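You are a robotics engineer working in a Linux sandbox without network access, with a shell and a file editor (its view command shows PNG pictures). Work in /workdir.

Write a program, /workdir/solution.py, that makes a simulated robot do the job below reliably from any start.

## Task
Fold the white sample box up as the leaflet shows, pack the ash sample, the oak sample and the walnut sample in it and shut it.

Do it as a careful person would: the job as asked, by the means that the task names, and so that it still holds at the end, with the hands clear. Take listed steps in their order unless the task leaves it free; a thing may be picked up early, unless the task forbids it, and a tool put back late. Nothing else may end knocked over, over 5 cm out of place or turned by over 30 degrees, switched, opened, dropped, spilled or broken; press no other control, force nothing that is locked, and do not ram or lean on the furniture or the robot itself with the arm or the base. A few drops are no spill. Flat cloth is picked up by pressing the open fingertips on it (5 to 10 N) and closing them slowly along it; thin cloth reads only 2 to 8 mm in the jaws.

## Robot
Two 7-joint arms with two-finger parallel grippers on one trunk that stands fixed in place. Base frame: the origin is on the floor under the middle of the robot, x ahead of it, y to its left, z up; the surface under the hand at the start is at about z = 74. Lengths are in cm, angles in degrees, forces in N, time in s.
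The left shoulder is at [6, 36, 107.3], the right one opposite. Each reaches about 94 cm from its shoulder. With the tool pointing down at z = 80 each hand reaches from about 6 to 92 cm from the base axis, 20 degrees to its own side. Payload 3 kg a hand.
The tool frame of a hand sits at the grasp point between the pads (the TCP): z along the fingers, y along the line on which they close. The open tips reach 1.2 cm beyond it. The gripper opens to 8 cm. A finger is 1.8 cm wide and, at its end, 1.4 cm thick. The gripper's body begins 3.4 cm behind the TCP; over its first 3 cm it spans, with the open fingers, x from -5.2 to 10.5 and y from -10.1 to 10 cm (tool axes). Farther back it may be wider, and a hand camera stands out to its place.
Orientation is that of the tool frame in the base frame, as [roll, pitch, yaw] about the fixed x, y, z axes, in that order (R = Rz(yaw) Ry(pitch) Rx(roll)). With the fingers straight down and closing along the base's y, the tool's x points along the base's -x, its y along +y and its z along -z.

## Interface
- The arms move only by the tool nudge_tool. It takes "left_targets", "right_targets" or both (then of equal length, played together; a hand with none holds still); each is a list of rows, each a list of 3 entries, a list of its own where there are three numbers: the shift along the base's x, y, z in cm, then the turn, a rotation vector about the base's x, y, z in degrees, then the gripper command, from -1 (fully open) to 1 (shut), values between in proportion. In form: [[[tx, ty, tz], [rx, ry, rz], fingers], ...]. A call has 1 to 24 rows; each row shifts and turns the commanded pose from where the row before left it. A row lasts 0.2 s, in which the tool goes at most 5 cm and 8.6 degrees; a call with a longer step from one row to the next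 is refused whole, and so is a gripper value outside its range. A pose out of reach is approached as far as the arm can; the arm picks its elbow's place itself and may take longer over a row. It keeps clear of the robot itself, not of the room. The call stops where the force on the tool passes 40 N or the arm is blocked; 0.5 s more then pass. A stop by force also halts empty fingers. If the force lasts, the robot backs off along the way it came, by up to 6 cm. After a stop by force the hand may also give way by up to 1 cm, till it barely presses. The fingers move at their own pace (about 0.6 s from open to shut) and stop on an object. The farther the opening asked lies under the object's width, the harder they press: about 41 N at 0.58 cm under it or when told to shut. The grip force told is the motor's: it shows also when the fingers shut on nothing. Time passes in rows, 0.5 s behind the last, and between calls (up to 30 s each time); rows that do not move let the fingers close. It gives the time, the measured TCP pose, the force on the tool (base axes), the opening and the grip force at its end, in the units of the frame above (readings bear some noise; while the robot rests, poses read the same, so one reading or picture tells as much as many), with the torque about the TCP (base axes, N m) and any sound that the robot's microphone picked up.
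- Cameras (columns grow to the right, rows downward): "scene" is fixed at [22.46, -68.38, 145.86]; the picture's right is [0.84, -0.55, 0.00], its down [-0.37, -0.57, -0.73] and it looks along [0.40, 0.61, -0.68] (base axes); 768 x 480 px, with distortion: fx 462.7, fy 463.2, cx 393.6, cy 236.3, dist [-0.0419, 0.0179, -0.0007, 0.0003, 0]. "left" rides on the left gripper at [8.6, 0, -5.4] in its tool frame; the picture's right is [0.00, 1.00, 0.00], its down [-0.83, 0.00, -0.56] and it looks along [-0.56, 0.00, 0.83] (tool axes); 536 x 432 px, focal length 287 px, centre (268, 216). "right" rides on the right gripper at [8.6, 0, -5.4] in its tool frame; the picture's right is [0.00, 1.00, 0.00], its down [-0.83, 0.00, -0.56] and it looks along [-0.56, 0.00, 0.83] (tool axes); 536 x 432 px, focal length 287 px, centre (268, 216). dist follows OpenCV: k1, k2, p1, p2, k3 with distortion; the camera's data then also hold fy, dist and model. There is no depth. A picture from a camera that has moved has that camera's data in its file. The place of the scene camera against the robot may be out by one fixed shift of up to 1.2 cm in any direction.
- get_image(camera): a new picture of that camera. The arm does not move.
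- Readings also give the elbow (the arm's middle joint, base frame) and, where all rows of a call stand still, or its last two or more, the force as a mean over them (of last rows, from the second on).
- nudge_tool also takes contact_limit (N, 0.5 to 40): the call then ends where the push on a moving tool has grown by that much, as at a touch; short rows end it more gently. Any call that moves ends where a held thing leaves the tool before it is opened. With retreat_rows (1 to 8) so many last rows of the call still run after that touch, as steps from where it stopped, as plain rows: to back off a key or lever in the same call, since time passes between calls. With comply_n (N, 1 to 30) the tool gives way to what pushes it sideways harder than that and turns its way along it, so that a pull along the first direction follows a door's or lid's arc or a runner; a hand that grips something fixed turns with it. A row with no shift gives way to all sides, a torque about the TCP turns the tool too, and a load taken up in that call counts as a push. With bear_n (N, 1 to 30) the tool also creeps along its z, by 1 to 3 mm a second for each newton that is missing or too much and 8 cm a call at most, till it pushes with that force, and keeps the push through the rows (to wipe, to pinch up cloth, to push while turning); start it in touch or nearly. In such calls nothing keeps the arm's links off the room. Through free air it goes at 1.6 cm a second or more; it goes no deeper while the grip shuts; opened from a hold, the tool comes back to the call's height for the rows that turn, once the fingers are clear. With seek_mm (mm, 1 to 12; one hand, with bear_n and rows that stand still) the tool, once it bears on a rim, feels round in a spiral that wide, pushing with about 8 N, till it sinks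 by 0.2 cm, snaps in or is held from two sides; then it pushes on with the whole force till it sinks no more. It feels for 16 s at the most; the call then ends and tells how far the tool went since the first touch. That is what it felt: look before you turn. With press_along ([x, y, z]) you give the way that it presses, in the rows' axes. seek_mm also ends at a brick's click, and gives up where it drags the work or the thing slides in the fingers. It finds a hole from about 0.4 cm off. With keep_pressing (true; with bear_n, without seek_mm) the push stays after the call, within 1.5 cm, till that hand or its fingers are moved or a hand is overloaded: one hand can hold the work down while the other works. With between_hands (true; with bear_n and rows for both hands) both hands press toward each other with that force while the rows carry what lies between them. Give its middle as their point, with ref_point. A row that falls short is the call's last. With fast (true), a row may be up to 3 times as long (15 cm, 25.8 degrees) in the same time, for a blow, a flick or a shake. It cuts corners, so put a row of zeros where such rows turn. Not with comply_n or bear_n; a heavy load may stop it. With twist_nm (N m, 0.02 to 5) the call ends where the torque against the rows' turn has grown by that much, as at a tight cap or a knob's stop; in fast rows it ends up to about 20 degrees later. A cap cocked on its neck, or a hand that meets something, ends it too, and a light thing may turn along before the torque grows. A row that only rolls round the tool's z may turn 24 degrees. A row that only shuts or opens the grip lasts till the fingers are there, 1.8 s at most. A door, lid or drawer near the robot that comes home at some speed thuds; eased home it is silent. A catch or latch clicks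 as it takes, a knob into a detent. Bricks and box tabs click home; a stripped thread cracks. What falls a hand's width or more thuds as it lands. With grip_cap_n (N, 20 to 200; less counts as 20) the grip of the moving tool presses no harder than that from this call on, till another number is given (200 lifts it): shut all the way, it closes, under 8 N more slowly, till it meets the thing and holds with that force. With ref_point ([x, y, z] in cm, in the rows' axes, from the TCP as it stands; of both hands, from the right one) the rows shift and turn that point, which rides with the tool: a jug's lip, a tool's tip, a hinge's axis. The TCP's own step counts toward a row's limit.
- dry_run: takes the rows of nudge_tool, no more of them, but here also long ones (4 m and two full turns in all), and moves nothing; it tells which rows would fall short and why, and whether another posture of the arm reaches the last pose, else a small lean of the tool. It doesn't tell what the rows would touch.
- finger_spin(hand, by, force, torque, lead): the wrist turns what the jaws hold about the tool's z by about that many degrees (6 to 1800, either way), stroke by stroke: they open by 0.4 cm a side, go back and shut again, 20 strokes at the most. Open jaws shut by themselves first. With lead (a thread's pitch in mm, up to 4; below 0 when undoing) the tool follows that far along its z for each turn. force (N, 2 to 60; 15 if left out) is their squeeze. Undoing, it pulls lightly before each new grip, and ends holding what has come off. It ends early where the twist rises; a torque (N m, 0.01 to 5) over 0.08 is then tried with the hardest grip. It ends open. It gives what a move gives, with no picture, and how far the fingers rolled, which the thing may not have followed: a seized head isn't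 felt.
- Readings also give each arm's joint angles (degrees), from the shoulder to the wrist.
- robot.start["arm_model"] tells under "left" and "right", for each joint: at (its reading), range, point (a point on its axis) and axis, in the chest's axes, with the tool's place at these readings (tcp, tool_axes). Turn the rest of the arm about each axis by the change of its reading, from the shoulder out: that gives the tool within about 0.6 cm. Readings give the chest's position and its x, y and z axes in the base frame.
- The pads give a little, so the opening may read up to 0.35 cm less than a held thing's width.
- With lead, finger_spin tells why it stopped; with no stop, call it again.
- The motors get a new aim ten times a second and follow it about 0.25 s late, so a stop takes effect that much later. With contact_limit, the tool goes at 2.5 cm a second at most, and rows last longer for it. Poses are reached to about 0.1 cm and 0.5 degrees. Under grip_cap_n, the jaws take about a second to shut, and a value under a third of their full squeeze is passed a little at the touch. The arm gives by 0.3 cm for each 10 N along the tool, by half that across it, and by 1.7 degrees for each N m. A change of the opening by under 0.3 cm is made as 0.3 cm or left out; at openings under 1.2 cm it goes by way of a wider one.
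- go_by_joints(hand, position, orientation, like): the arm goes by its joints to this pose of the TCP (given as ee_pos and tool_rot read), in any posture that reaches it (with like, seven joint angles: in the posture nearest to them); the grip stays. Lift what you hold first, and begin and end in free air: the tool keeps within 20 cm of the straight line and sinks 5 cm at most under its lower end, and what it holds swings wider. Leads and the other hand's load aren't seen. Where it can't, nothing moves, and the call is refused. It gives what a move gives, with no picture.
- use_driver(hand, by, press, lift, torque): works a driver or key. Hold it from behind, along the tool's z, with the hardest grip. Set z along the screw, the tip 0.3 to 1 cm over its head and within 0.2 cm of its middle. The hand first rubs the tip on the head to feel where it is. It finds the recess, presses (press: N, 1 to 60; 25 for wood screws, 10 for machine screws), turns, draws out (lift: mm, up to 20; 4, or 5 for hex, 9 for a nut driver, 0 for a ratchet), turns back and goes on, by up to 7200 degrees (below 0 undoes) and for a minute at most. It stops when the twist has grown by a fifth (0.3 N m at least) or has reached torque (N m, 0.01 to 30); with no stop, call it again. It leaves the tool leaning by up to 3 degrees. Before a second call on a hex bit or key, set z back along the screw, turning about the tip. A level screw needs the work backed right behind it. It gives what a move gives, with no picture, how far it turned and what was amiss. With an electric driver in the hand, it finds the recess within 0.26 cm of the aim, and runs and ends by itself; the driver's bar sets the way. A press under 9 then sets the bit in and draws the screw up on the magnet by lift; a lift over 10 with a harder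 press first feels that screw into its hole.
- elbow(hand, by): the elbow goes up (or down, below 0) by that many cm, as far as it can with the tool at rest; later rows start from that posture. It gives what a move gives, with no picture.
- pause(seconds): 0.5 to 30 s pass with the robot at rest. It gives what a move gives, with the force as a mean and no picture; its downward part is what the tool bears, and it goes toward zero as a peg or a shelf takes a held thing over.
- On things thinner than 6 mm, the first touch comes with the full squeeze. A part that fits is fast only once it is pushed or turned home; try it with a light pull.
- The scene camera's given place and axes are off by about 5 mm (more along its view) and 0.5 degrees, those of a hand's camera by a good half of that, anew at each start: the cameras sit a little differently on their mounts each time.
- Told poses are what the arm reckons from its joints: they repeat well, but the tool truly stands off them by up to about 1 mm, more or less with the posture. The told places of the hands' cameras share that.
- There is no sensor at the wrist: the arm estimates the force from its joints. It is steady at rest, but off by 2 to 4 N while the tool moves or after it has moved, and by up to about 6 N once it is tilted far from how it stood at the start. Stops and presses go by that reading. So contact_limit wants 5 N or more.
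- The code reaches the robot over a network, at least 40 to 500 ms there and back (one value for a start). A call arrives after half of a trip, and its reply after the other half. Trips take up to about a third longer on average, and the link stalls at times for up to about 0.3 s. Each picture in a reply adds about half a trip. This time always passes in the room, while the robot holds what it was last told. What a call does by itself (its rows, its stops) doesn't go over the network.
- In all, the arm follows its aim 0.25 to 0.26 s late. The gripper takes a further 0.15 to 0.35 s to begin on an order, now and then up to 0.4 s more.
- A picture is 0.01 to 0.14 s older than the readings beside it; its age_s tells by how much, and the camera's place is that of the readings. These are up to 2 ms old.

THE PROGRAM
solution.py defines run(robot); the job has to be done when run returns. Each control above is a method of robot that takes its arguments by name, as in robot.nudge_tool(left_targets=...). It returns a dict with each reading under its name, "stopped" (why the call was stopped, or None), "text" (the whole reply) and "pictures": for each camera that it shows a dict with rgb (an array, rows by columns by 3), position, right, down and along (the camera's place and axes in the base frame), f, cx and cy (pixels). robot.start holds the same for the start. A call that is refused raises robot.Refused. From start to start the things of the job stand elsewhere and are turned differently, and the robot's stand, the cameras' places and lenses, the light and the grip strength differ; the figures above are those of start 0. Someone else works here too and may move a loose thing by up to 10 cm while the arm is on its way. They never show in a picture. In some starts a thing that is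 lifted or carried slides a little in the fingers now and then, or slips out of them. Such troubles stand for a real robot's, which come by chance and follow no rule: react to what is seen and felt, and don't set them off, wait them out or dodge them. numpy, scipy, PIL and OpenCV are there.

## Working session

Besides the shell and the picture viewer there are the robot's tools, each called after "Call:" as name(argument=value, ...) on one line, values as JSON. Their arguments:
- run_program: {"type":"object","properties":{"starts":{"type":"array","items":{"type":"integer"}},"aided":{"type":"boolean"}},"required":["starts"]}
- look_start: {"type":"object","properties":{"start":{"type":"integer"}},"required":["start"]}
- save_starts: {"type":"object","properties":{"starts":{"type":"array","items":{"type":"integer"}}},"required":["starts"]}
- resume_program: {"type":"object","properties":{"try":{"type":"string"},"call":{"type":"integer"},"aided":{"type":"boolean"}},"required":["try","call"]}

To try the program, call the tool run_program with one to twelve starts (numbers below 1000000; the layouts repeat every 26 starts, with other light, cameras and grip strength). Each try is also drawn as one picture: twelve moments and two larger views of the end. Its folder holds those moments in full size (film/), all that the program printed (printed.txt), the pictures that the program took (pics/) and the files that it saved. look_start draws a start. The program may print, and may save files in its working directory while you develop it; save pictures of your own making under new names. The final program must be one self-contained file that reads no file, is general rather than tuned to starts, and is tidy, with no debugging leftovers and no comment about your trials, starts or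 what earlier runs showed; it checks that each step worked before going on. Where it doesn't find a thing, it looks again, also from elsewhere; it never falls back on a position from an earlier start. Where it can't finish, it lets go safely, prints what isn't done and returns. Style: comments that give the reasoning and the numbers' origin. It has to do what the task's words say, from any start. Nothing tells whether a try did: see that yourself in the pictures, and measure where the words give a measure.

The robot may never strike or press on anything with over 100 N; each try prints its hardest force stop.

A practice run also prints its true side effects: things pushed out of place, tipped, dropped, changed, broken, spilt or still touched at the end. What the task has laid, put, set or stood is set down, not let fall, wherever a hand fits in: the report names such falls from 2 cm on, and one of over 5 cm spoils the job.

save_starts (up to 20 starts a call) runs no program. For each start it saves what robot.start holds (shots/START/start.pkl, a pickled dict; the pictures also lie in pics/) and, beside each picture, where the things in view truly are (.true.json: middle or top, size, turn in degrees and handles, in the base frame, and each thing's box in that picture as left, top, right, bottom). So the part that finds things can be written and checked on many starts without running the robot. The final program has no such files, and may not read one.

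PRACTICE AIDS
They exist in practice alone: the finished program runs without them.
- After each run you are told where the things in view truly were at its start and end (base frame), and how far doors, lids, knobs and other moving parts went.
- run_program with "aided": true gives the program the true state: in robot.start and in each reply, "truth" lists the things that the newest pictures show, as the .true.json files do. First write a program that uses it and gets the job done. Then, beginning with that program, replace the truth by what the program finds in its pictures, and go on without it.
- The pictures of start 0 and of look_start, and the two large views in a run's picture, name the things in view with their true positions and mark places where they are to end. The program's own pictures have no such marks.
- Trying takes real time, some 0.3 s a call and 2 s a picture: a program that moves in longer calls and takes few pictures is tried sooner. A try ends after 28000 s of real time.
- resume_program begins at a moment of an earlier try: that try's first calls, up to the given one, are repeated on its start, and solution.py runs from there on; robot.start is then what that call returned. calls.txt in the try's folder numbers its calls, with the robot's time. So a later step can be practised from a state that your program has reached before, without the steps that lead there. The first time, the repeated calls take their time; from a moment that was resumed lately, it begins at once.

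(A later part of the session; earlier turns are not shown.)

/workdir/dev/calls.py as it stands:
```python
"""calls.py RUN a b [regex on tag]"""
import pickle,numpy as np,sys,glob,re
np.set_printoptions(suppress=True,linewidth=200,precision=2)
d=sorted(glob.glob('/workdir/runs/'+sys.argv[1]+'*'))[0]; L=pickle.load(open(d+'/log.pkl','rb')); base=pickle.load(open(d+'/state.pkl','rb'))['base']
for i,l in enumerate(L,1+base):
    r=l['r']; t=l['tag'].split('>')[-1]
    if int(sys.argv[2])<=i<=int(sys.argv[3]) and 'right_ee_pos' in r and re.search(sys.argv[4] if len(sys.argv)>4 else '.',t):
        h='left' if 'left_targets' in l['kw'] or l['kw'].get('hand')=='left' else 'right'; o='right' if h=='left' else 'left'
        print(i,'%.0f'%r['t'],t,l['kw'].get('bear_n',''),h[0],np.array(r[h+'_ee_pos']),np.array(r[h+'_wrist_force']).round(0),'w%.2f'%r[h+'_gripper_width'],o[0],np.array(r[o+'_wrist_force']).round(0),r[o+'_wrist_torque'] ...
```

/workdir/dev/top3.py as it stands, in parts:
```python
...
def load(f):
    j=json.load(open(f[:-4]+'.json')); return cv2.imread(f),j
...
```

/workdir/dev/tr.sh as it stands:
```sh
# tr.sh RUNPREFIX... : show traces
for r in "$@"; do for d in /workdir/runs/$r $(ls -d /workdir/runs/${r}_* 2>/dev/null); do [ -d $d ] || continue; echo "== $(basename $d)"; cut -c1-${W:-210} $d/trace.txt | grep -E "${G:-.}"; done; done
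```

Call:
run_program(starts=[31,32,33,34,35], aided=false)

```text
start 31: the program ran to its end; ended at 1358 s after 687 calls; force stops 0; side effects: none; picture: runs/066_start31/film.png
truly, at the start (base frame, cm): white sample box middle [67.9, -18.3, 74.1], turned 156.0 degrees; ash sample middle [53.1, 13.0, 74.8], turned 130.0 degrees; white sample box inside top [67.8, -18.5, 74.3], turned 156.0 degrees; oak sample middle [81.3, 12.6, 74.8], turned 79.0 degrees; walnut sample middle [66.7, 14.4, 74.8], turned -157.0 degrees; white sample box right back ear middle [52.7, -23.7, 74.1], turned to 0.0 degrees (shut 90.0, open 0.0); white sample box right front ear middle [61.9, -3.3, 74.1], turned to -0.0 degrees (shut 90.0, open 0.0); white sample box back wall middle [63.3, -28.5, 74.1], turned to -0.0 degrees (shut 90.0, open 0.0); white sample box right lid wing middle [49.2, -34.1, 74.1], turned to 0.0 degrees (shut 90.0, open 0.0); white sample box lid middle [59.0, -38.2, 74.1], turned to 0.0 degrees (shut 90.0, open 0.0); white sample box right side middle [57.3, -13.6, 74.1], turned to 0.0 degrees (shut 90.0, open 0.0); white sample box inner wall middle [74.7, -3.1, 74.1], turned to 0.0 degrees (shut 90.0, open 0.0); white sample box wall top middle [73.5, -5.6, 74.1], turned to -0.0 degrees (shut 90.0, open 0.0); white sample box left back ear middle [73.9, -33.2, 74.1], turned to 0.0 degrees (shut 90.0, open 0.0); white sample box lid flap middle [54.8, -47.4, 74.1], turned to 0.0 degrees (shut 90.0, open 0.0); white sample box left lid wing middle [68.5, -42.8, 74.1], turned to 0.0 degrees (shut 90.0, open 0.0)
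truly, at the end (base frame, cm): white sample box back wall middle [55.2, -11.8, 76.6], turned to 88.0 degrees (shut 90.0, open 0.0); white sample box wall top middle [55.1, 5.3, 79.1], turned to 86.8 degrees (shut 90.0, open 0.0); white sample box front wall middle [55.1, 5.6, 76.6], turned to 89.4 degrees (shut 90.0, open 0.0); white sample box lid middle [55.2, -3.7, 78.7], turned to 94.3 degrees (shut 90.0, open 0.0); white sample box inner wall middle [55.1, 4.9, 76.7], turned to 92.3 degrees (shut 90.0, open 0.0); white sample box right lid wing middle [46.5, -3.5, 76.8], turned to 91.4 degrees (shut 90.0, open 0.0); white sample box right side middle [46.0, -3.1, 76.6], turned to 90.4 degrees (shut 90.0, open 0.0); white sample box left lid wing middle [63.9, -3.4, 76.8], turned to 90.1 degrees (shut 90.0, open 0.0); white sample box left side middle [64.3, -3.0, 76.6], turned to 89.6 degrees (shut 90.0, open 0.0)
truly, parts that move: white sample box right back ear turns from 90 (shut) to 0 (open) degrees: 0 at the start, -8.8 to 148.9 on the way, 89.5 at the end; white sample box right front ear turns from 90 (shut) to 0 (open) degrees: -0 at the start, -8.5 to 151 on the way, 89.6 at the end; white sample box back wall turns from 90 (shut) to 0 (open) degrees: -0 at the start, -2 to 90.5 on the way, 88 at the end; white sample box right lid wing turns from 90 (shut) to 0 (open) degrees: 0 at the start, 0 to 153.2 on the way, 91.4 at the end; white sample box lid turns from 90 (shut) to 0 (open) degrees: 0 at the start, -0.6 to 94.3 on the way, 94.3 at the end; white sample box right side turns from 90 (shut) to 0 (open) degrees: 0 at the start, -0.4 to 140.2 on the way, 90.4 at the end; white sample box inner wall turns from 90 (shut) to 0 (open) degrees: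 0 at the start, 0 to 119.4 on the way, 92.3 at the end; white sample box wall top turns from 90 (shut) to 0 (open) degrees: -0 at the start, -0.3 to 89.5 on the way, 86.8 at the end
The box is folded, packed and shut.

start 32: the program ran to its end; ended at 1415 s after 637 calls; force stops 0; side effects: none; picture: runs/066_start32/film.png
truly, at the start (base frame, cm): white sample box middle [62.7, -19.0, 74.1], turned -180.0 degrees; ash sample middle [53.1, 11.3, 74.8], turned 50.0 degrees; white sample box inside top [62.7, -19.2, 74.3], turned -180.0 degrees; oak sample middle [63.4, 10.3, 74.8], turned -90.0 degrees; walnut sample middle [82.8, 11.2, 74.8], turned -127.0 degrees; white sample box back wall middle [62.7, -30.1, 74.1], turned to -0.0 degrees (shut 90.0, open 0.0); white sample box lid middle [62.8, -40.7, 74.1], turned to 0.0 degrees (shut 90.0, open 0.0); white sample box right back ear middle [51.1, -30.1, 74.1], turned to 0.0 degrees (shut 90.0, open 0.0); white sample box right lid wing middle [52.2, -41.1, 74.1], turned to 0.0 degrees (shut 90.0, open 0.0); white sample box left back ear middle [74.3, -30.0, 74.1], turned to 0.0 degrees (shut 90.0, open 0.0); white sample box left lid wing middle [73.4, -41.0, 74.1], turned to 0.0 degrees (shut 90.0, open 0.0); white sample box right side middle [51.1, -19.1, 74.1], turned to 0.0 degrees (shut 90.0, open 0.0); white sample box lid flap middle [62.9, -50.9, 74.1], turned to 0.0 degrees (shut 90.0, open 0.0); white sample box left side middle [74.3, -18.9, 74.1], turned to 0.0 degrees (shut 90.0, open 0.0); white sample box front wall middle [62.6, -7.9, 74.1], turned to -0.0 degrees (shut 90.0, open 0.0); white sample box right front ear middle [51.0, -7.8, 74.1], turned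 to -0.0 degrees (shut 90.0, open 0.0)
truly, at the end (base frame, cm): white sample box back wall middle [56.4, -12.7, 76.6], turned to 87.5 degrees (shut 90.0, open 0.0); white sample box lid middle [56.5, -4.7, 78.7], turned to 94.5 degrees (shut 90.0, open 0.0); white sample box wall top middle [56.6, 4.4, 79.1], turned to 88.7 degrees (shut 90.0, open 0.0); white sample box right lid wing middle [47.8, -4.3, 76.8], turned to 91.4 degrees (shut 90.0, open 0.0); white sample box right side middle [47.3, -3.9, 76.6], turned to 89.9 degrees (shut 90.0, open 0.0); white sample box front wall middle [56.6, 4.7, 76.6], turned to 89.4 degrees (shut 90.0, open 0.0); white sample box inner wall middle [56.6, 4.0, 76.7], turned to 90.5 degrees (shut 90.0, open 0.0); white sample box left lid wing middle [65.2, -4.5, 76.8], turned to 88.6 degrees (shut 90.0, open 0.0); white sample box left side middle [65.7, -4.1, 76.6], turned to 89.6 degrees (shut 90.0, open 0.0)
truly, parts that move: white sample box back wall turns from 90 (shut) to 0 (open) degrees: -0 at the start, -1.9 to 90.5 on the way, 87.5 at the end; white sample box lid turns from 90 (shut) to 0 (open) degrees: 0 at the start, -0.5 to 94.5 on the way, 94.5 at the end; white sample box right back ear turns from 90 (shut) to 0 (open) degrees: 0 at the start, -9.7 to 147.5 on the way, 89.4 at the end; white sample box right lid wing turns from 90 (shut) to 0 (open) degrees: 0 at the start, 0 to 154.4 on the way, 91.4 at the end; white sample box left back ear turns from 90 (shut) to 0 (open) degrees: 0 at the start, -6.7 to 149.2 on the way, 89.5 at the end; white sample box left lid wing turns from 90 (shut) to 0 (open) degrees: 0 at the start, 0 to 149.6 on the way, 88.6 at the end; white sample box right side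 turns from 90 (shut) to 0 (open) degrees: 0 at the start, 0 to 140.6 on the way, 89.9 at the end; white sample box lid flap turns from 90 (shut) to 0 (open) degrees: 0 at the start, 0 to 102.3 on the way, 85.2 at the end
The box is folded, packed and shut.

start 33: the program ran to its end; ended at 1260 s after 645 calls; force stops 0; side effects: none; picture: runs/066_start33/film.png
truly, at the start (base frame, cm): white sample box middle [69.6, -23.3, 74.1], turned 160.0 degrees; ash sample middle [61.8, 9.0, 74.8], turned 109.0 degrees; white sample box inside top [69.5, -23.5, 74.3], turned 160.0 degrees; oak sample middle [70.9, 9.3, 74.8], turned -73.0 degrees; walnut sample middle [82.1, 1.1, 74.8], turned -55.0 degrees; white sample box right back ear middle [54.9, -29.8, 74.1], turned to 0.0 degrees (shut 90.0, open 0.0); white sample box right lid wing middle [52.1, -40.4, 74.1], turned to 0.0 degrees (shut 90.0, open 0.0); white sample box right side middle [58.7, -19.3, 74.1], turned to 0.0 degrees (shut 90.0, open 0.0); white sample box back wall middle [65.8, -33.8, 74.1], turned to -0.0 degrees (shut 90.0, open 0.0); white sample box lid middle [62.2, -43.7, 74.1], turned to 0.0 degrees (shut 90.0, open 0.0); white sample box right front ear middle [62.5, -8.8, 74.1], turned to -0.0 degrees (shut 90.0, open 0.0); white sample box lid flap middle [58.7, -53.3, 74.1], turned to 0.0 degrees (shut 90.0, open 0.0); white sample box left back ear middle [76.7, -37.7, 74.1], turned to 0.0 degrees (shut 90.0, open 0.0); white sample box left lid wing middle [72.0, -47.6, 74.1], turned to 0.0 degrees (shut 90.0, open 0.0); white sample box inner wall middle [75.3, -7.6, 74.1], turned to -0.0 degrees (shut 90.0, open 0.0); white sample box wall top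 middle [74.3, -10.2, 74.1], turned to -0.0 degrees (shut 90.0, open 0.0)
truly, at the end (base frame, cm): white sample box wall top middle [66.7, 8.3, 79.1], turned to 88.6 degrees (shut 90.0, open 0.0); white sample box back wall middle [66.4, -8.9, 76.6], turned to 87.5 degrees (shut 90.0, open 0.0); white sample box front wall middle [66.7, 8.6, 76.6], turned to 89.4 degrees (shut 90.0, open 0.0); white sample box inner wall middle [66.7, 7.9, 76.7], turned to 90.6 degrees (shut 90.0, open 0.0); white sample box right lid wing middle [57.8, -0.4, 76.9], turned to 88.9 degrees (shut 90.0, open 0.0); white sample box right side middle [57.4, 0.1, 76.6], turned to 89.6 degrees (shut 90.0, open 0.0); white sample box lid middle [66.5, -0.8, 78.8], turned to 94.4 degrees (shut 90.0, open 0.0)
truly, parts that move: white sample box right back ear turns from 90 (shut) to 0 (open) degrees: 0 at the start, -7.3 to 148.2 on the way, 89.4 at the end; white sample box right lid wing turns from 90 (shut) to 0 (open) degrees: 0 at the start, 0 to 150.6 on the way, 88.9 at the end; white sample box right side turns from 90 (shut) to 0 (open) degrees: 0 at the start, 0 to 139.5 on the way, 89.6 at the end; white sample box back wall turns from 90 (shut) to 0 (open) degrees: -0 at the start, -2 to 90.5 on the way, 87.5 at the end; white sample box lid turns from 90 (shut) to 0 (open) degrees: 0 at the start, -0.4 to 94.4 on the way, 94.4 at the end; white sample box right front ear turns from 90 (shut) to 0 (open) degrees: -0 at the start, -7 to 148.7 on the way, 89.6 at the end; white sample box lid flap turns from 90 (shut) to 0 (open) degrees: 0 at the start, 0 to 102.1 on the way, 85.3 at the end; white sample box left back ear turns from 90 (shut) to 0 (open) degrees: 0 at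 the start, -6.5 to 149 on the way, 89.4 at the end
The box is folded, packed and shut.

start 34: the program ran to its end; ended at 1586 s after 744 calls; force stops 0; side effects: none; picture: runs/066_start34/film.png
truly, at the start (base frame, cm): white sample box middle [71.3, -13.1, 74.1], turned -171.0 degrees; ash sample middle [67.2, 24.8, 74.8], turned 87.0 degrees; white sample box inside top [71.3, -13.3, 74.3], turned -171.0 degrees; oak sample middle [59.1, 7.8, 74.8], turned 23.0 degrees; walnut sample middle [84.0, 17.2, 74.8], turned -154.0 degrees; white sample box right side middle [59.8, -14.9, 74.1], turned to 0.0 degrees (shut 90.0, open 0.0); white sample box right back ear middle [61.6, -25.8, 74.1], turned to 0.0 degrees (shut 90.0, open 0.0); white sample box right front ear middle [58.1, -3.8, 74.1], turned to -0.0 degrees (shut 90.0, open 0.0); white sample box back wall middle [73.0, -24.1, 74.1], turned to -0.0 degrees (shut 90.0, open 0.0); white sample box front wall middle [69.6, -2.1, 74.1], turned to -0.0 degrees (shut 90.0, open 0.0); white sample box wall top middle [69.1, 0.7, 74.1], turned to -0.0 degrees (shut 90.0, open 0.0); white sample box right lid wing middle [64.3, -36.5, 74.1], turned to 0.0 degrees (shut 90.0, open 0.0); white sample box inner wall middle [68.7, 3.4, 74.1], turned to -0.0 degrees (shut 90.0, open 0.0); white sample box left side middle [82.8, -11.3, 74.1], turned to 0.0 degrees (shut 90.0, open 0.0); white sample box lid middle [74.7, -34.6, 74.1], turned to 0.0 degrees (shut 90.0, open 0.0); white sample box left back ear middle [84.5, -22.2, 74.1], turned to 0.0 degrees (shut 90.0, open 0.0)
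truly, at the end (base frame, cm): white sample box back wall middle [60.0, -12.4, 76.6], turned to 87.5 degrees (shut 90.0, open 0.0); white sample box right lid wing middle [51.0, -4.4, 77.0], turned to 89.4 degrees (shut 90.0, open 0.0); white sample box wall top middle [59.4, 4.7, 79.1], turned to 86.5 degrees (shut 90.0, open 0.0); white sample box lid middle [59.7, -4.4, 78.9], turned to 93.8 degrees (shut 90.0, open 0.0); white sample box right side middle [50.6, -4.0, 76.6], turned to 90.1 degrees (shut 90.0, open 0.0); white sample box front wall middle [59.4, 5.0, 76.6], turned to 89.4 degrees (shut 90.0, open 0.0); white sample box inner wall middle [59.4, 4.3, 76.7], turned to 92.6 degrees (shut 90.0, open 0.0); white sample box lid flap middle [59.5, 3.8, 76.7], turned to 85.9 degrees (shut 90.0, open 0.0); white sample box left lid wing middle [68.4, -3.8, 77.0], turned to 89.7 degrees (shut 90.0, open 0.0); white sample box left side middle [68.9, -3.4, 76.6], turned to 89.4 degrees (shut 90.0, open 0.0)
truly, parts that move: white sample box right side turns from 90 (shut) to 0 (open) degrees: 0 at the start, 0 to 138.9 on the way, 90.1 at the end; white sample box right back ear turns from 90 (shut) to 0 (open) degrees: 0 at the start, -6.6 to 148.7 on the way, 89.4 at the end; white sample box right front ear turns from 90 (shut) to 0 (open) degrees: -0 at the start, -6.4 to 149 on the way, 89.6 at the end; white sample box back wall turns from 90 (shut) to 0 (open) degrees: -0 at the start, -2 to 90.5 on the way, 87.5 at the end; white sample box front wall turns from 90 (shut) to 0 (open) degrees: -0 at the start, -1 to 90.6 on the way, 89.4 at the end; white sample box wall top turns from 90 (shut) to 0 (open) degrees: -0 at the start, -1.3 to 89.3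 on the way, 86.5 at the end; white sample box right lid wing turns from 90 (shut) to 0 (open) degrees: 0 at the start, 0 to 150.7 on the way, 89.4 at the end; white sample box inner wall turns from 90 (shut) to 0 (open) degrees: -0 at the start, -1.3 to 119.6 on the way, 92.6 at the end
The box is folded, packed and shut.

start 35: the program ran to its end; ended at 1305 s after 696 calls; force stops 1, the hardest at 40 N; side effects: none; picture: runs/066_start35/film.png
truly, at the start (base frame, cm): white sample box middle [68.7, -14.1, 74.1], turned -170.0 degrees; ash sample middle [55.2, 11.0, 74.8], turned 63.0 degrees; white sample box inside top [68.8, -14.3, 74.3], turned -170.0 degrees; oak sample middle [64.1, 13.9, 74.8], turned -86.0 degrees; walnut sample middle [78.1, 18.4, 74.8], turned -47.0 degrees; white sample box right back ear middle [59.3, -27.1, 74.1], turned to 0.0 degrees (shut 90.0, open 0.0); white sample box right lid wing middle [62.3, -37.7, 74.1], turned to 0.0 degrees (shut 90.0, open 0.0); white sample box back wall middle [70.8, -25.0, 74.1], turned to -0.0 degrees (shut 90.0, open 0.0); white sample box right side middle [57.3, -16.2, 74.1], turned to 0.0 degrees (shut 90.0, open 0.0); white sample box lid middle [72.7, -35.5, 74.1], turned to 0.0 degrees (shut 90.0, open 0.0); white sample box left back ear middle [82.1, -22.9, 74.1], turned to 0.0 degrees (shut 90.0, open 0.0); white sample box lid flap middle [74.5, -45.4, 74.1], turned to 0.0 degrees (shut 90.0, open 0.0); white sample box right front ear middle [55.3, -5.1, 74.1], turned to -0.0 degrees (shut 90.0, open 0.0); white sample box inner wall middle [65.7, 2.3, 74.1], turned to -0.0 degrees (shut 90.0, open 0.0); white sample box left lid wing middle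 [83.2, -33.9, 74.1], turned to 0.0 degrees (shut 90.0, open 0.0); white sample box left side middle [80.2, -12.0, 74.1], turned to 0.0 degrees (shut 90.0, open 0.0)
truly, at the end (base frame, cm): white sample box back wall middle [55.6, -10.0, 76.6], turned to 88.2 degrees (shut 90.0, open 0.0); white sample box wall top middle [56.0, 7.1, 79.1], turned to 88.2 degrees (shut 90.0, open 0.0); white sample box front wall middle [56.0, 7.5, 76.6], turned to 89.4 degrees (shut 90.0, open 0.0); white sample box inner wall middle [56.0, 6.7, 76.7], turned to 91.0 degrees (shut 90.0, open 0.0); white sample box lid flap middle [56.0, 6.3, 76.6], turned to 86.6 degrees (shut 90.0, open 0.0); white sample box lid middle [55.8, -1.9, 78.9], turned to 93.2 degrees (shut 90.0, open 0.0); white sample box right lid wing middle [47.1, -1.4, 76.9], turned to 90.5 degrees (shut 90.0, open 0.0); white sample box right side middle [46.7, -1.0, 76.6], turned to 90.1 degrees (shut 90.0, open 0.0); white sample box left lid wing middle [64.5, -1.8, 76.9], turned to 89.9 degrees (shut 90.0, open 0.0); white sample box left side middle [65.0, -1.4, 76.6], turned to 89.4 degrees (shut 90.0, open 0.0)
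truly, parts that move: white sample box right back ear turns from 90 (shut) to 0 (open) degrees: 0 at the start, -8.4 to 150.1 on the way, 89.5 at the end; white sample box right lid wing turns from 90 (shut) to 0 (open) degrees: 0 at the start, 0 to 151.9 on the way, 90.5 at the end; white sample box back wall turns from 90 (shut) to 0 (open) degrees: -0 at the start, -1.7 to 90.5 on the way, 88.2 at the end; white sample box right side turns from 90 (shut) to 0 (open) degrees: 0 at the start, 0 to 140 on the way, 90.1 at the end; white sample box lid turns from 90 (shut) to 0 (open) degrees: 0 at the start, -0.4 to 93.2 on the way, 93.2 at the end; white sample box left back ear turns from 90 (shut) to 0 (open) degrees: 0 at the start, -10.4 to 146.5 on the way, 89.5 at the end; white sample box lid flap turns from 90 (shut) to 0 (open) degrees: 0 at the start, -0.1 to 105.5 on the way, 86.6 at the end; white sample box right front ear turns from 90 (shut) to 0 (open) degrees: -0 at the start, -8.2 to 149.7 on the way, 89.6 at the end
The box is folded, packed and shut.
```

```bash
cd /workdir; G='!|FAIL|REFUSED|## end' W=170 sh dev/tr.sh 066
```

```text
== 066_start31
[74 125s]   ! clear_table>move_one>bring>rise:758 stopped in row 1 (left hand): the held thing left the tool; the commanded pose is now the measured one
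[382 763s]   ! fold_front>roll_over:1355 heard: click, click
[687 1357s] ## end
== 066_start32
[331 749s]   ! fold_front>roll_over:1355 heard: click, click
[637 1415s] ## end
== 066_start33
[324 651s]   ! fold_front>roll_over:1342 stopped in row 1 (left hand): the held thing left the tool; the commanded pose is now the measured one
[332 663s]   ! fold_front>roll_over:1355 heard: click, click
[645 1260s] ## end
== 066_start34
[378 824s]   ! fold_front>roll_over>rise:756 stopped in row 1 (left hand): the held thing left the tool; the commanded pose is now the measured one
[393 854s]   ! fold_front>roll_over:1355 heard: click, click
[590 1297s]   ! pack>act>bring>carry:1080 stopped in row 2 (left hand): the held thing left the tool; the commanded pose is now the measured one
[591 1298s]   ! pack>act>bring>rise:758 stopped in row 1 (left hand): the held thing left the tool; the commanded pose is now the measured one
[744 1586s] ## end
== 066_start35
[331 647s]   ! fold_front>roll_over:1355 heard: click, click
[426 835s]   ! fold_lid_rims>fold>act>lift>break_crease>prise:844 stopped in row 7 (right hand): passed its limit at 40 N
[696 1305s] ## end
```

View /workdir/runs/066_start34/film.png

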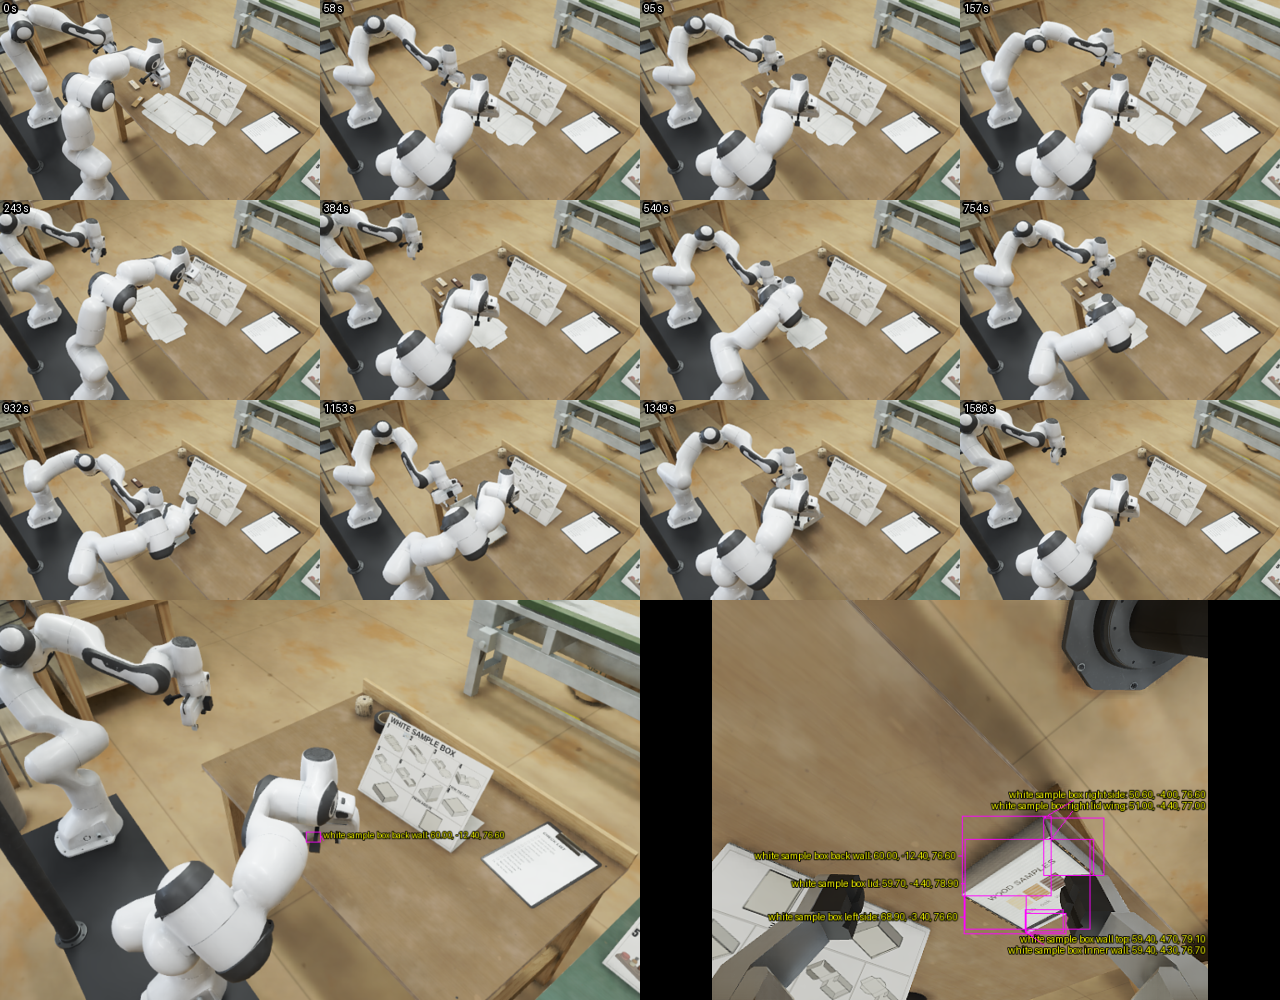

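```bash
cd /workdir && W=230 sh dev/tr.sh 066_start31 | head -24; python3 dev/calls.py 066_start31 66 76 | cut -c1-220; W=230 sh dev/tr.sh 066_start34 | sed -n '/## pack/,$p'
```

```text
== 066_start31
[0 0s] ## survey
[21 28s] box [ 67.9 -18.2 -23.8] None edge 43.8 obstacles 4371 [ 82. -65.] [98.8 -1.4]
[21 28s] ## clear_table
[26 42s] samples [ 53.   13.1 130. ] fit 1.00; [66.5 14.6 23.1] fit 1.00 cpu 1.3
[29 48s] samples [81.  12.7 79.4] fit 1.00; [66.6 14.5 23.9] fit 1.00 cpu 1.2
[32 52s] samples [ 52.9  13.1 130. ] fit 1.00 cpu 0.1
[44 73s] samples [49.6 25.2 90.6] fit 1.00; [66.5 14.5 23.2] fit 1.00 cpu 1.1
[47 78s] samples [66.6 14.5 23.7] fit 1.00; [81.  12.7 79.4] fit 1.00 cpu 1.1
[50 83s] samples [66.3 14.4 23.6] fit 1.00 cpu 0.1
[63 106s] samples [49.6 25.2 90.5] fit 1.00; [57.5 25.1 90. ] fit 1.00 cpu 1.1
[66 111s] samples [81.  12.7 79.5] fit 1.00 cpu 1.2
[69 117s] samples [81.2 12.7 79.3] fit 1.00 cpu 0.2
[74 125s]   ! clear_table>move_one>bring>rise:758 stopped in row 1 (left hand): the held thing left the tool; the commanded pose is now the measured one
[78 135s] samples [49.6 25.2 90.4] fit 1.00; [57.5 25.1 90.1] fit 1.00 cpu 1.2
[81 139s] samples [80.9 12.7 80.2] fit 1.00 cpu 1.2
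[84 146s] samples [81.1 12.6 79.9] fit 1.00 cpu 0.2
[97 169s] samples [49.6 25.2 90.6] fit 1.00; [57.5 25.1 89.8] fit 1.00; [65.5 25.5 90.3] fit 1.00 cpu 1.1
[99 174s] ## place_blank
[103 177s] fit ok ag 0.99 [ 67.8 -18.2 -23.8]  cpu 0.2
[115 205s] fit ok ag 1.00 [ 55.5 -13.2 -22.3]  cpu 0.2
[127 229s] fit ok ag 0.99 [ 57.6  -1.9 -12.2]  cpu 0.2
[143 261s] fit ok ag 0.99 [53.8 -1.8 -1.9]  cpu 0.2
[159 289s] fit ok ag 1.00 [53.5 -3.1  1.3]  cpu 0.2
67 116 swing:769  l [81.02 16.76 89.78] [ 1. -2. -1.] w7.99 r [ 0.  2. -1.] 0.24 
68 117 go:782  l [80.97 12.61 87.63] [1. 0. 0.] w5.60 r [-0.  2.  0.] 0.14 
70 119 pick:1066  l [81.18 12.57 81.6 ] [ 1. -2.  0.] w5.60 r [0. 2. 0.] 0.16 
71 122 pick:1067  l [81.2  12.65 75.69] [ 2. -2.  0.] w5.60 r [-0.  2.  0.] 0.16 
72 124 pick:1068  l [81.19 12.65 75.65] [ 2. -2. -1.] w3.94 r [0. 2. 0.] 0.17 
73 124 carry:1080  l [81.13 12.64 78.45] [ 3. -2. -1.] w3.22 r [0. 2. 0.] 0.14 
74 125 rise:758  l [81.18 12.6  78.91] [ 1. -1. -1.] w0.00 r [-0.  2.  0.] 0.14 STOP
75 128 rise:758  l [ 81.19  12.56 102.88] [ 2. -3.  1.] w0.00 r [-0.  2. -0.] 0.05 
76 133 swing:769  l [ 51.32  26.05 104.97] [ 2. -1.  0.] w0.00 r [-2.  1. -0.] 0.22 
[548 1218s] ## pack
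[555 1232s] samples [61.  33.3 91.1] fit 1.00; [70.  25.6 90.4] fit 1.00; [53.6 25.4 90.1] fit 1.00 cpu 1.1
[558 1239s] samples [61.1 33.3 91.1] fit 1.00 cpu 0.1
[575 1269s] fit ok ag 0.97 [59.6 -4.4  1.7]  cpu 0.5
[577 1272s] samples [63.2 -5.  91.6] fit 1.00 cpu 0.4
[579 1275s] samples [63.2 -5.  91.6] fit 1.00 cpu 0.4
[583 1282s] samples [70.  25.6 90.1] fit 1.00; [53.6 25.4 89.9] fit 1.00 cpu 1.1
[586 1289s] samples [53.7 25.4 89.9] fit 1.00 cpu 0.1
[590 1297s]   ! pack>act>bring>carry:1080 stopped in row 2 (left hand): the held thing left the tool; the commanded pose is now the measured one
[591 1298s]   ! pack>act>bring>rise:758 stopped in row 1 (left hand): the held thing left the tool; the commanded pose is now the measured one
[597 1305s] fit ok ag 0.94 [59.7 -4.4  1.7]  cpu 0.5
[599 1307s] samples [63.2 -5.  91.5] fit 1.00 cpu 0.4
[601 1309s] samples [63.2 -5.  91.6] fit 1.00 cpu 0.4
[605 1316s] samples [70.  25.6 90.5] fit 1.00; [53.9 25.3 94.2] fit 1.00 cpu 1.2
[608 1321s] samples [53.9 25.3 94. ] fit 1.00 cpu 0.1
[625 1349s] fit ok ag 0.96 [59.6 -4.4  1.7]  cpu 0.5
[627 1351s] samples [56.  -5.2 91.6] fit 1.00; [63.2 -5.  91.5] fit 1.00 cpu 0.4
[629 1353s] samples [56.  -5.2 91.7] fit 1.00; [63.2 -5.  91.7] fit 1.00 cpu 0.4
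[633 1359s] samples [70.  25.6 90. ] fit 1.00; [63.4 -5.2 91.7] fit 1.00 cpu 1.0
[645 1380s] fit ok ag 0.96 [59.6 -4.4  1.7]  cpu 0.6
[647 1382s] samples [53.9 -5.3 91.9] fit 1.00; [65.4 -4.9 92.1] fit 1.00 cpu 0.4
[649 1384s] samples [53.9 -5.3 91.7] fit 1.00; [65.3 -4.9 92.2] fit 1.00 cpu 0.4
[653 1391s] samples [65.6 -5.1 92. ] fit 1.00; [69.9 25.6 90.4] fit 1.00 cpu 1.1
[656 1397s] samples [70.1 25.5 89.9] fit 1.00 cpu 0.1
[673 1425s] fit ok ag 0.96 [59.6 -4.4  1.7]  cpu 0.5
[675 1427s] samples [53.5 -5.3 91.8] fit 1.00; [59.5 -5.  91.8] fit 1.00; [65.4 -4.9 92.1] fit 1.00 cpu 0.5
[677 1429s] samples [53.5 -5.3 91.8] fit 1.00; [59.4 -4.9 91.5] fit 1.00; [65.3 -4.9 92.1] fit 1.00 cpu 0.5
[681 1436s] samples [65.7 -5.1 91.6] fit 1.00 cpu 1.1
[681 1436s] ## shut
[696 1458s] fit ok ag 0.93 [59.6 -4.4  1.6] BW=36(0.95) LID=-2(0.00)  cpu 3.7
[696 1458s] ## raise_back
[741 1576s] fit ok ag 0.85 [59.5 -3.8  2.2] BW=95(0.92) LID=83(0.70)  cpu 4.6
[744 1586s] ## end
```

```bash
cd /workdir && W=200 sh dev/tr.sh 066_start34 | sed -n '/## place_blank/,/## pack/p'; python3 dev/calls.py 066_start34 372 395 | cut -c1-200;  python3 dev/calls.py 066_start33 320 334 | cut -c1-200
```

```text
[96 189s] ## place_blank
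[100 194s] fit ok ag 1.00 [ 71.2 -13.    8.9]  cpu 0.2
[112 222s] fit ok ag 1.00 [69.2  0.3  8.6]  cpu 0.2
[123 248s] fit ok ag 1.00 [64.8  0.2 -7.9]  cpu 0.2
[134 273s] fit ok ag 1.00 [59.1  0.5 -1.6]  cpu 0.2
[150 303s] fit ok ag 1.00 [58.8 -1.   2.6]  cpu 0.2
[166 333s] fit ok ag 1.00 [58.9 -3.4  2.6]  cpu 0.2
[177 355s] fit ok ag 1.00 [58.5 -3.4  1.2]  cpu 0.2
[177 355s] ## calibrate
[195 385s] box [58.4 -3.6  1.3] None mounts [ 0.28 -0.04 -0.48 -0.45 -0.03  0.03] [ 0.39  0.08 -0.37  0.08 -0.36 -0.45]
[195 385s] ## fold_sides
[206 407s] fit ok ag 1.00 [58.5 -3.6  1.2] FS=2(1.00)  cpu 0.6
[232 459s] fit ok ag 0.99 [58.3 -3.8  0.2] FS=36(1.00)  cpu 0.6
[248 492s] fit ok ag 0.98 [58.8 -3.7  1.2] NS=27(1.00)  cpu 0.7
[259 512s] fit ok ag 0.99 [58.7 -3.7  1.2] FS=35(1.00)  cpu 0.5
[272 550s] fit ok ag 0.98 [58.6 -3.7  0.8] FS=84(1.00)  cpu 0.7
[285 588s] fit ok ag 0.98 [58.9 -3.8  1.4] NS=81(1.00)  cpu 0.7
[285 588s] ## fold_ears
[297 619s] fit ok ag 0.98 [58.8 -3.8  1.3] FS=76(1.00) FBE=84(0.94)  cpu 1.6
[309 653s] fit ok ag 0.99 [58.8 -3.7  1.4] NS=77(1.00) NBE=84(0.94)  cpu 1.2
[321 675s] fit ok ag 1.00 [58.9 -3.7  1.8] FS=75(1.00) FFE=-0(1.00)  cpu 1.6
[333 708s] fit ok ag 0.99 [58.9 -3.7  1.8] FS=80(0.96) FFE=87(1.00)  cpu 1.7
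[345 743s] fit ok ag 0.99 [58.9 -3.7  1.8] NS=76(1.00) NFE=85(1.00)  cpu 1.7
[345 743s] ## fold_front
[354 758s] fit ok ag 0.93 [58.8 -3.6  2.5] FW=1(1.00) IW=2(1.00)  cpu 2.0
[369 798s] fit ok ag 0.90 [58.9 -3.7  2.3] FW=45(1.00) IW=2(0.97)  cpu 1.7
[378 824s]   ! fold_front>roll_over>rise:756 stopped in row 1 (left hand): the held thing left the tool; the commanded pose is now the measured one
[393 854s]   ! fold_front>roll_over:1355 heard: click, click
[403 873s] fit ok ag 0.98 [59.1 -4.2  2.2] FW=89(1.00) IW=92(0.00)  cpu 1.5
[403 873s] ## fold_lid_rims
[409 882s] fit ok ag 0.99 [58.9 -4.1  2.3]  cpu 0.5
[419 901s] fit ok ag 0.88 [59.1 -4.2  2.3] FWG=3(1.00)  cpu 0.7
[443 946s] fit ok ag 0.89 [59.4 -4.4  0.9] FWG=6(1.00)  cpu 0.8
[469 1008s] fit ok ag 0.87 [59.5 -4.5  0.5] FWG=92(1.00)  cpu 0.7
[479 1026s] fit ok ag 0.85 [59.5 -4.6  0.6] NWG=-2(1.00)  cpu 0.6
[495 1072s] fit ok ag 0.82 [59.7 -4.6  1.4] NWG=91(0.78)  cpu 4.6
[522 1141s] fit ok ag 0.75 [59.7 -4.5  1.2] FL=58(0.93)  cpu 4.9
[522 1141s] ## raise_back
[533 1164s] fit ok ag 0.83 [59.7 -4.5  1.6] BW=4(1.00) LID=-4(0.00)  cpu 5.1
[548 1218s] fit ok ag 0.83 [59.7 -4.6  1.5] BW=39(1.00) LID=-6(0.80)  cpu 2.2
[548 1218s] ## pack
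372 808 go:784  l [57.95 18.66 81.15] [-1. -1.  2.] w6.06 r [2. 2. 4.] -0.03 
373 813 roll_over:1338  l [58.39  9.76 84.2 ] [-0.  1.  1.] w6.06 r [2. 2. 4.] -0.2 
374 818 roll_over:1339  l [58.56  4.14 77.66] [-1. -1.  4.] w6.08 r [2. 0. 5.] -0.33 
375 819 roll_over:1342  l [58.55  4.28 77.61] [-2. -2.  2.] w4.50 r [3. 3. 5.] -0.09 
376 821 roll_over:1342  l [58.52  4.27 77.59] [-1. -4.  2.] w3.35 r [2. 4. 5.] -0.02 
377 822 roll_over:1342  l [58.51  4.36 77.57] [-2. -4.  3.] w2.31 r [2. 3. 5.] 0.04 
378 824 rise:756  r [49.99 -9.32 77.71] [2. 0. 0.] w3.17 l [-0. -1.  2.] 0.22 STOP
379 826 rise:758  r [49.96 -9.34 87.  ] [0. 1. 1.] w3.17 l [ 0. -0.  0.] 0.13 
380 827 roll_over:1345  l [58.56  4.58 76.81] [-2. -1.  4.] w2.29 r [1. 0. 1.] -0.03 
381 829 roll_over:1346  l [58.55  4.6  76.77] [-2. -1.  3.] w0.86 r [1. 0. 1.] -0.03 
382 830 roll_over:1352  l [58.55  4.6  76.76] [-0. -0.  3.] w0.88 r [1. 0. 1.] -0.03 
383 833 roll_over:1355 30 l [58.69  4.6  76.09] [-5.  6. 29.] w0.88 r [1. 0. 1.] -0.03 
384 834 roll_over:1355 30 l [58.72  4.59 76.07] [-7.  6. 31.] w0.91 r [1. 0. 1.] -0.05 
385 836 roll_over:1355 30 l [58.77  4.3  76.04] [-2.  3. 26.] w0.91 r [1. 1. 1.] -0.03 
386 838 roll_over:1355 30 l [58.77  4.32 76.02] [-4.  2. 31.] w0.91 r [1. 2. 0.] -0.03 
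387 841 roll_over:1355 30 l [58.78  4.34 76.01] [-3.  2. 29.] w0.91 r [1. 2. 0.] -0.03 
388 843 roll_over:1355 30 l [58.78  4.54 76.02] [ 0.  3. 30.] w0.91 r [1. 2. 1.] -0.03 
389 845 roll_over:1355 30 l [58.79  4.26 76.  ] [-2.  0. 28.] w0.99 r [1. 2. 2.] 0.0 
390 848 roll_over:1355 30 l [58.81  4.34 75.95] [-2.  1. 29.] w0.99 r [1. 1. 2.] 0.04 
391 850 roll_over:1355 30 l [58.81  4.35 75.95] [-2.  1. 29.] w0.96 r [1. 2. 1.] 0.05 
392 852 roll_over:1355 30 l [58.82  4.53 75.97] [-3.  4. 32.] w0.91 r [2. 2. 0.] 0.05 
393 854 roll_over:1355 30 l [58.83  4.2  75.9 ] [-1. -2. 29.] w1.01 r [2. 1. 0.] 0.04 
394 856 roll_over:1355 30 l [58.85  4.33 75.9 ] [-1. -1. 28.] w1.01 r [1. 1. 1.] 0.03 
395 858 roll_over:1358  l [58.83  4.36 75.93] [-2.  1.  5.] w2.52 r [1. 1. 0.] 0.02 
320 642 roll_over:1338  l [65.56 13.19 84.23] [-2.  2. -0.] w6.09 r [-2. -2.  6.] -0.11 
321 647 roll_over:1339  l [65.6   7.57 77.7 ] [-1. -2.  3.] w6.11 r [-2. -3.  4.] -0.37 
322 648 roll_over:1342  l [65.48  7.69 77.62] [-1. -3.  2.] w4.58 r [-1. -2.  4.] -0.07 
323 649 roll_over:1342  l [65.43  7.68 77.58] [-2. -3.  1.] w3.34 r [0. 0. 4.] 0.1 
324 651 roll_over:1342  l [65.47  7.74 77.59] [-2. -0.  0.] w2.21 r [ 0. -2.  0.] 0.07 STOP
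325 652 rise:756  r [56.43 -5.51 77.71] [ 0. -3. -0.] w3.17 l [-2. -1. -0.] 0.1 
326 654 rise:758  r [56.36 -5.6  87.19] [ 0.  1. -2.] w3.17 l [-2. -0.  0.] 0.11 
327 655 roll_over:1345  l [65.62  8.1  76.68] [-2.  1.  4.] w2.21 r [-1.  0. -1.] -0.01 
328 657 roll_over:1346  l [65.61  8.06 76.59] [-2. -1. -1.] w0.90 r [-1.  0. -2.] -0.01 
329 658 roll_over:1352  l [65.61  8.07 76.59] [-2. -1. -1.] w0.92 r [-1.  0. -2.] -0.03 
330 660 roll_over:1355 30 l [65.79  7.83 75.95] [-8.  3. 29.] w0.92 r [-2. -1. -2.] -0.08 
331 662 roll_over:1355 30 l [65.8   7.92 75.9 ] [-10.   4.  29.] w0.92 r [-1. -1. -1.] 0.02 
332 663 roll_over:1355 30 l [65.85  7.81 75.86] [-7.  4. 28.] w0.92 r [-2. -2. -0.] 0.0 
333 665 roll_over:1355 30 l [65.88  7.83 75.84] [-9.  4. 32.] w0.94 r [-2. -1. -0.] -0.01 
334 667 roll_over:1358  l [65.94  7.79 75.9 ] [-2.  1.  2.] w2.52 r [-1. -2. -0.] -0.02 
```

```bash
cd /workdir && W=200 sh dev/tr.sh 066_start34 | sed -n '1,/## place_blank/p'; cat dev/mont.py
```

```text
== 066_start34
[0 0s] ## survey
[20 33s] box [ 71.2 -13.    9. ] None edge 48.1 obstacles 2706 [ 87.9 -48.6] [99.9 -3. ]
[20 33s] ## clear_table
[25 49s] samples [67.  24.8 87.4] fit 1.00; [58.9  7.9 23.2] fit 1.00 cpu 1.0
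[28 54s] samples [66.9 24.7 87.5] fit 1.00; [83.6 17.2 26.8] fit 1.00 cpu 1.3
[31 59s] samples [58.7  7.7 23.3] fit 0.97 cpu 0.1
[43 83s] samples [53.5 25.5 90. ] fit 1.00; [66.9 24.8 87.3] fit 1.00 cpu 1.1
[46 89s] samples [66.9 24.7 87.5] fit 1.00; [83.7 17.2 26.6] fit 1.00 cpu 1.2
[49 95s] samples [67.2 24.8 87.4] fit 1.00 cpu 0.2
[62 118s] samples [53.6 25.5 90.1] fit 1.00; [61.9 26.  90.1] fit 1.00 cpu 1.2
[65 123s] samples [83.6 17.2 26.8] fit 1.00 cpu 1.4
[75 148s] samples [53.6 25.5 90.1] fit 1.00; [61.9 26.  90.4] fit 1.00 cpu 1.1
[78 153s] samples [80.1 18.2 27.1] fit 1.00 cpu 1.2
[81 158s] samples [79.9 18.1 26.5] fit 1.00 cpu 0.1
[94 184s] samples [53.6 25.5 90.1] fit 1.00; [61.9 26.  90.4] fit 1.00; [69.9 25.7 90.6] fit 1.00 cpu 1.2
[96 189s] ## place_blank
import cv2,glob,sys,numpy as np,os
# usage: mont.py run cam cols scale [crop l t r b] [sel i,j,..]
run=sorted(glob.glob('runs/*'))[-1] if sys.argv[1]=='-' else glob.glob('runs/'+sys.argv[1]+'*')[0]
cam,cols,sc=sys.argv[2],int(sys.argv[3]),float(sys.argv[4])
a=sys.argv[5:]
f=sorted(glob.glob(f'{run}/pics/*{cam}.png' if cam!='all' else f'{run}/pics/*.png'))
crop=None
if 'crop' in a: i=a.index('crop'); crop=list(map(int,a[i+1:i+5]))
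if 'sel' in a:
    q=a[a.index('sel')+1]
    f=f[slice(*[int(x) if x else None for x in q.split(':')])] if ':' in q else [f[int(i)] for i in q.split(',')]
ims=[]
for x in f:
    im=cv2.imread(x)
    if crop: im=im[crop[1]:crop[3],crop[0]:crop[2]]
    im=cv2.resize(im,None,fx=sc,fy=sc,interpolation=cv2.INTER_CUBIC if sc>1 else cv2.INTER_AREA)
    cv2.putText(im,os.path.basename(x)[:-4],(3,14),0,.5,(0,0,255),1); ims.append(im)
H=max(i.shape[0] for i in ims);W=max(i.shape[1] for i in ims)
ims=[cv2.copyMakeBorder(i,0,H-i.shape[0],0,W-i.shape[1],0) for i in ims]
while len(ims)%cols: ims.append(ims[0]*0)
cv2.imwrite('v/a.png',np.vstack([np.hstack(ims[i:i+cols]) for i in range(0,len(ims),cols)]))
print(run,len(f))
```

```bash
cd /workdir && python3 - <<'E'
import pickle,numpy as np
L=pickle.load(open('runs/066_start34/log.pkl','rb'))
for i,l in enumerate(L):
    p=l['r'].get('left_ee_pos')
    if p is not None and 96<i<556 and p[1]>13 and p[2]<80: print(i+1,l['tag'][-50:],np.round(p,1),np.round(l['r']['left_wrist_force']),round(l['r']['left_gripper_width'],1))
E
ls runs/066_start34/pics | grep left.png | tr '\n' ' '; ls runs/066_start34/film
```

```text
139 place_blank>push_blank>go:784 [48.4 18.6 76.2] [-1. -1.  1.] 1.3
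140 place_blank>push_blank>feel_down:743 [48.4 18.6 75.2] [-1. -1.  2.] 1.3
141 place_blank>push_blank:1211 [48.4 18.6 75.3] [-1. -0.  1.] 1.3
142 place_blank>push_blank:1212 [46.4 14.8 75.3] [-2. -1.  1.] 1.3
143 place_blank>push_blank:1214 [46.4 15.5 75.6] [-0. -1. -0.] 1.3
155 place_blank>push_blank>go:784 [57.8 21.4 76.1] [-1. -2.  1.] 1.3
156 place_blank>push_blank>feel_down:743 [57.8 21.4 75.3] [-1.  0.  2.] 1.3
157 place_blank>push_blank:1211 [57.8 21.4 75.3] [-1. -0.  2.] 1.3
158 place_blank>push_blank:1212 [58.  17.6 75.3] [-2.  1.  1.] 1.3
159 place_blank>push_blank:1214 [57.9 18.3 75.6] [-2. -1.  1.] 1.3
253 fold_sides>fold>hold>go:784 [58.4 13.1 76.8] [-1. -1.  2.] 8.0
254 fold_sides>fold>hold>feel_down:743 [58.4 13.  75.7] [-0. -2.  2.] 8.0
255 fold_sides>fold>hold:1240 [58.4 13.  75.6] [-5.  2. 20.] 8.0
256 fold_sides>fold>look>views>go:782 [58.4 13.  75.6] [-5.  1. 20.] 8.0
258 fold_sides>fold>look>views:976 [58.4 13.  75.6] [-4.  1. 19.] 8.0
260 fold_sides>fold>hold>wait:746 [58.4 13.  75.6] [-5.  2. 20.] 8.0
261 fold_sides>fold>fold_over>meet>go>swing:769 [58.4 13.  75.6] [-5.  2. 20.] 8.0
000_left.png 016_left.png 020_left.png 025_left.png 031_left.png 035_left.png 039_left.png 055_left.png 059_left.png 063_left.png 079_left.png 083_left.png 096_left.png 099_left.png 103_left.png 119_left.png 226_left.png 229_left.png 366_left.png 368_left.png 379_left.png 381_left.png 392_left.png 394_left.png 402_left.png 404_left.png 418_left.png 420_left.png 453_left.png 455_left.png 614_left.png 617_left.png 632_left.png 634_left.png 636_left.png 638_left.png 643_left.png 646_left.png 655_left.png 657_left.png 659_left.png 661_left.png 665_left.png 668_left.png 683_left.png 686_left.png 688_left.png 690_left.png 694_left.png 704_left.png 706_left.png 708_left.png 710_left.png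 714_left.png 717_left.png 733_left.png 735_left.png 737_left.png 739_left.png 743_left.png 747_left.png 749_left.png 793_left.png 795_left.png 00_0s.png
01_58s.png
02_95s.png
03_157s.png
04_243s.png
05_384s.png
06_540s.png
07_754s.png
08_932s.png
09_1153s.png
10_1349s.png
11_1586s.png
```

```bash
cd /workdir && python3 dev/mont.py 066_start34 left 4 0.6 sel 15,16,17,18,22,26,28,30
```

```text
runs/066_start34 8
```

View /workdir/v/a.png

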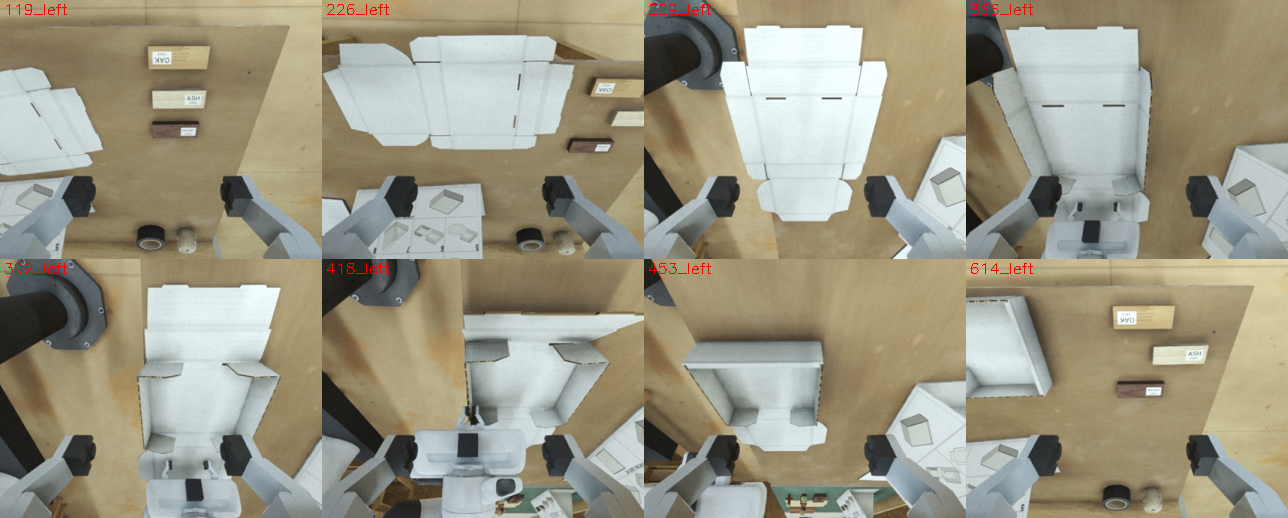

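```bash
cd /workdir && cat dev/movers.py; python3 dev/movers.py 2>&1 | tail -30; cat dev/x_drop.py
```

```text
"""fits whose result is far from what was expected; samples that moved without having been gripped"""
import sys,glob,pickle,numpy as np
np.set_printoptions(suppress=True,linewidth=220,precision=1)
for d in sorted(d for r in sys.argv[1:] for d in glob.glob('/workdir/runs/'+r+'*')):
    n=d.split('/')[-1]; S=pickle.load(open(d+'/state.pkl','rb')); L=pickle.load(open(d+'/log.pkl','rb'))
    for f in S['fits']:
        e=f['after'][:3]-f['before'][:3]
        if np.linalg.norm(e[:2])>(3 if 'place_blank' in f['tag'] else 1.2) or abs(e[2])>(9 if 'place_blank' in f['tag'] else 3): print(n,f['call'],f['tag'][:40],f['panels'],e)
    last={}
    for i,c in enumerate(L):
        for t in c['r'].get('truth') or [] if c['call']=='get_image' else []:
            if t['name'].endswith(' sample'):
                p=np.array([*t['centre'],t['yaw']]); k=t['name']
                if k in last and np.linalg.norm(p[:2]-last[k][0][:2])>0.8:
                    near=[a for a in L[last[k][1]:i] if 'left_ee_pos' in a['r'] and ('pick' in a['tag'] or 'drag' in a['tag'] or 'spread' in a['tag']) and np.linalg.norm(np.array(a['r']['left_ee_pos'])-last[k][0][:3])<(5 if 'pick' in a['tag'] else 7)]
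                    if not near: print(n,last[k][1]+1,'->',i+1,k,last[k][0],p)
                last[k]=(p,i)

_DROPS = [('high', 10.5), ('high', 7.0), None, ('high', 4.0)]
_real_carry = Job.carry
def _carry(self, *way):
    d = _DROPS.pop(0) if _DROPS and len(way) == 4 else None
    if not d: return _real_carry(self, *way)
    w = way[:2] if d[0] == 'low' else [*way[:3], way[3] + self.box.axes @ Y * (d[1] + 0.6)]
    _real_carry(self, *w); self.left.move(opening=5.6); self.left.rise(11); self.left.move(opening=0); _R.note('DROP', d)
    return False
Job.carry = _carry
```

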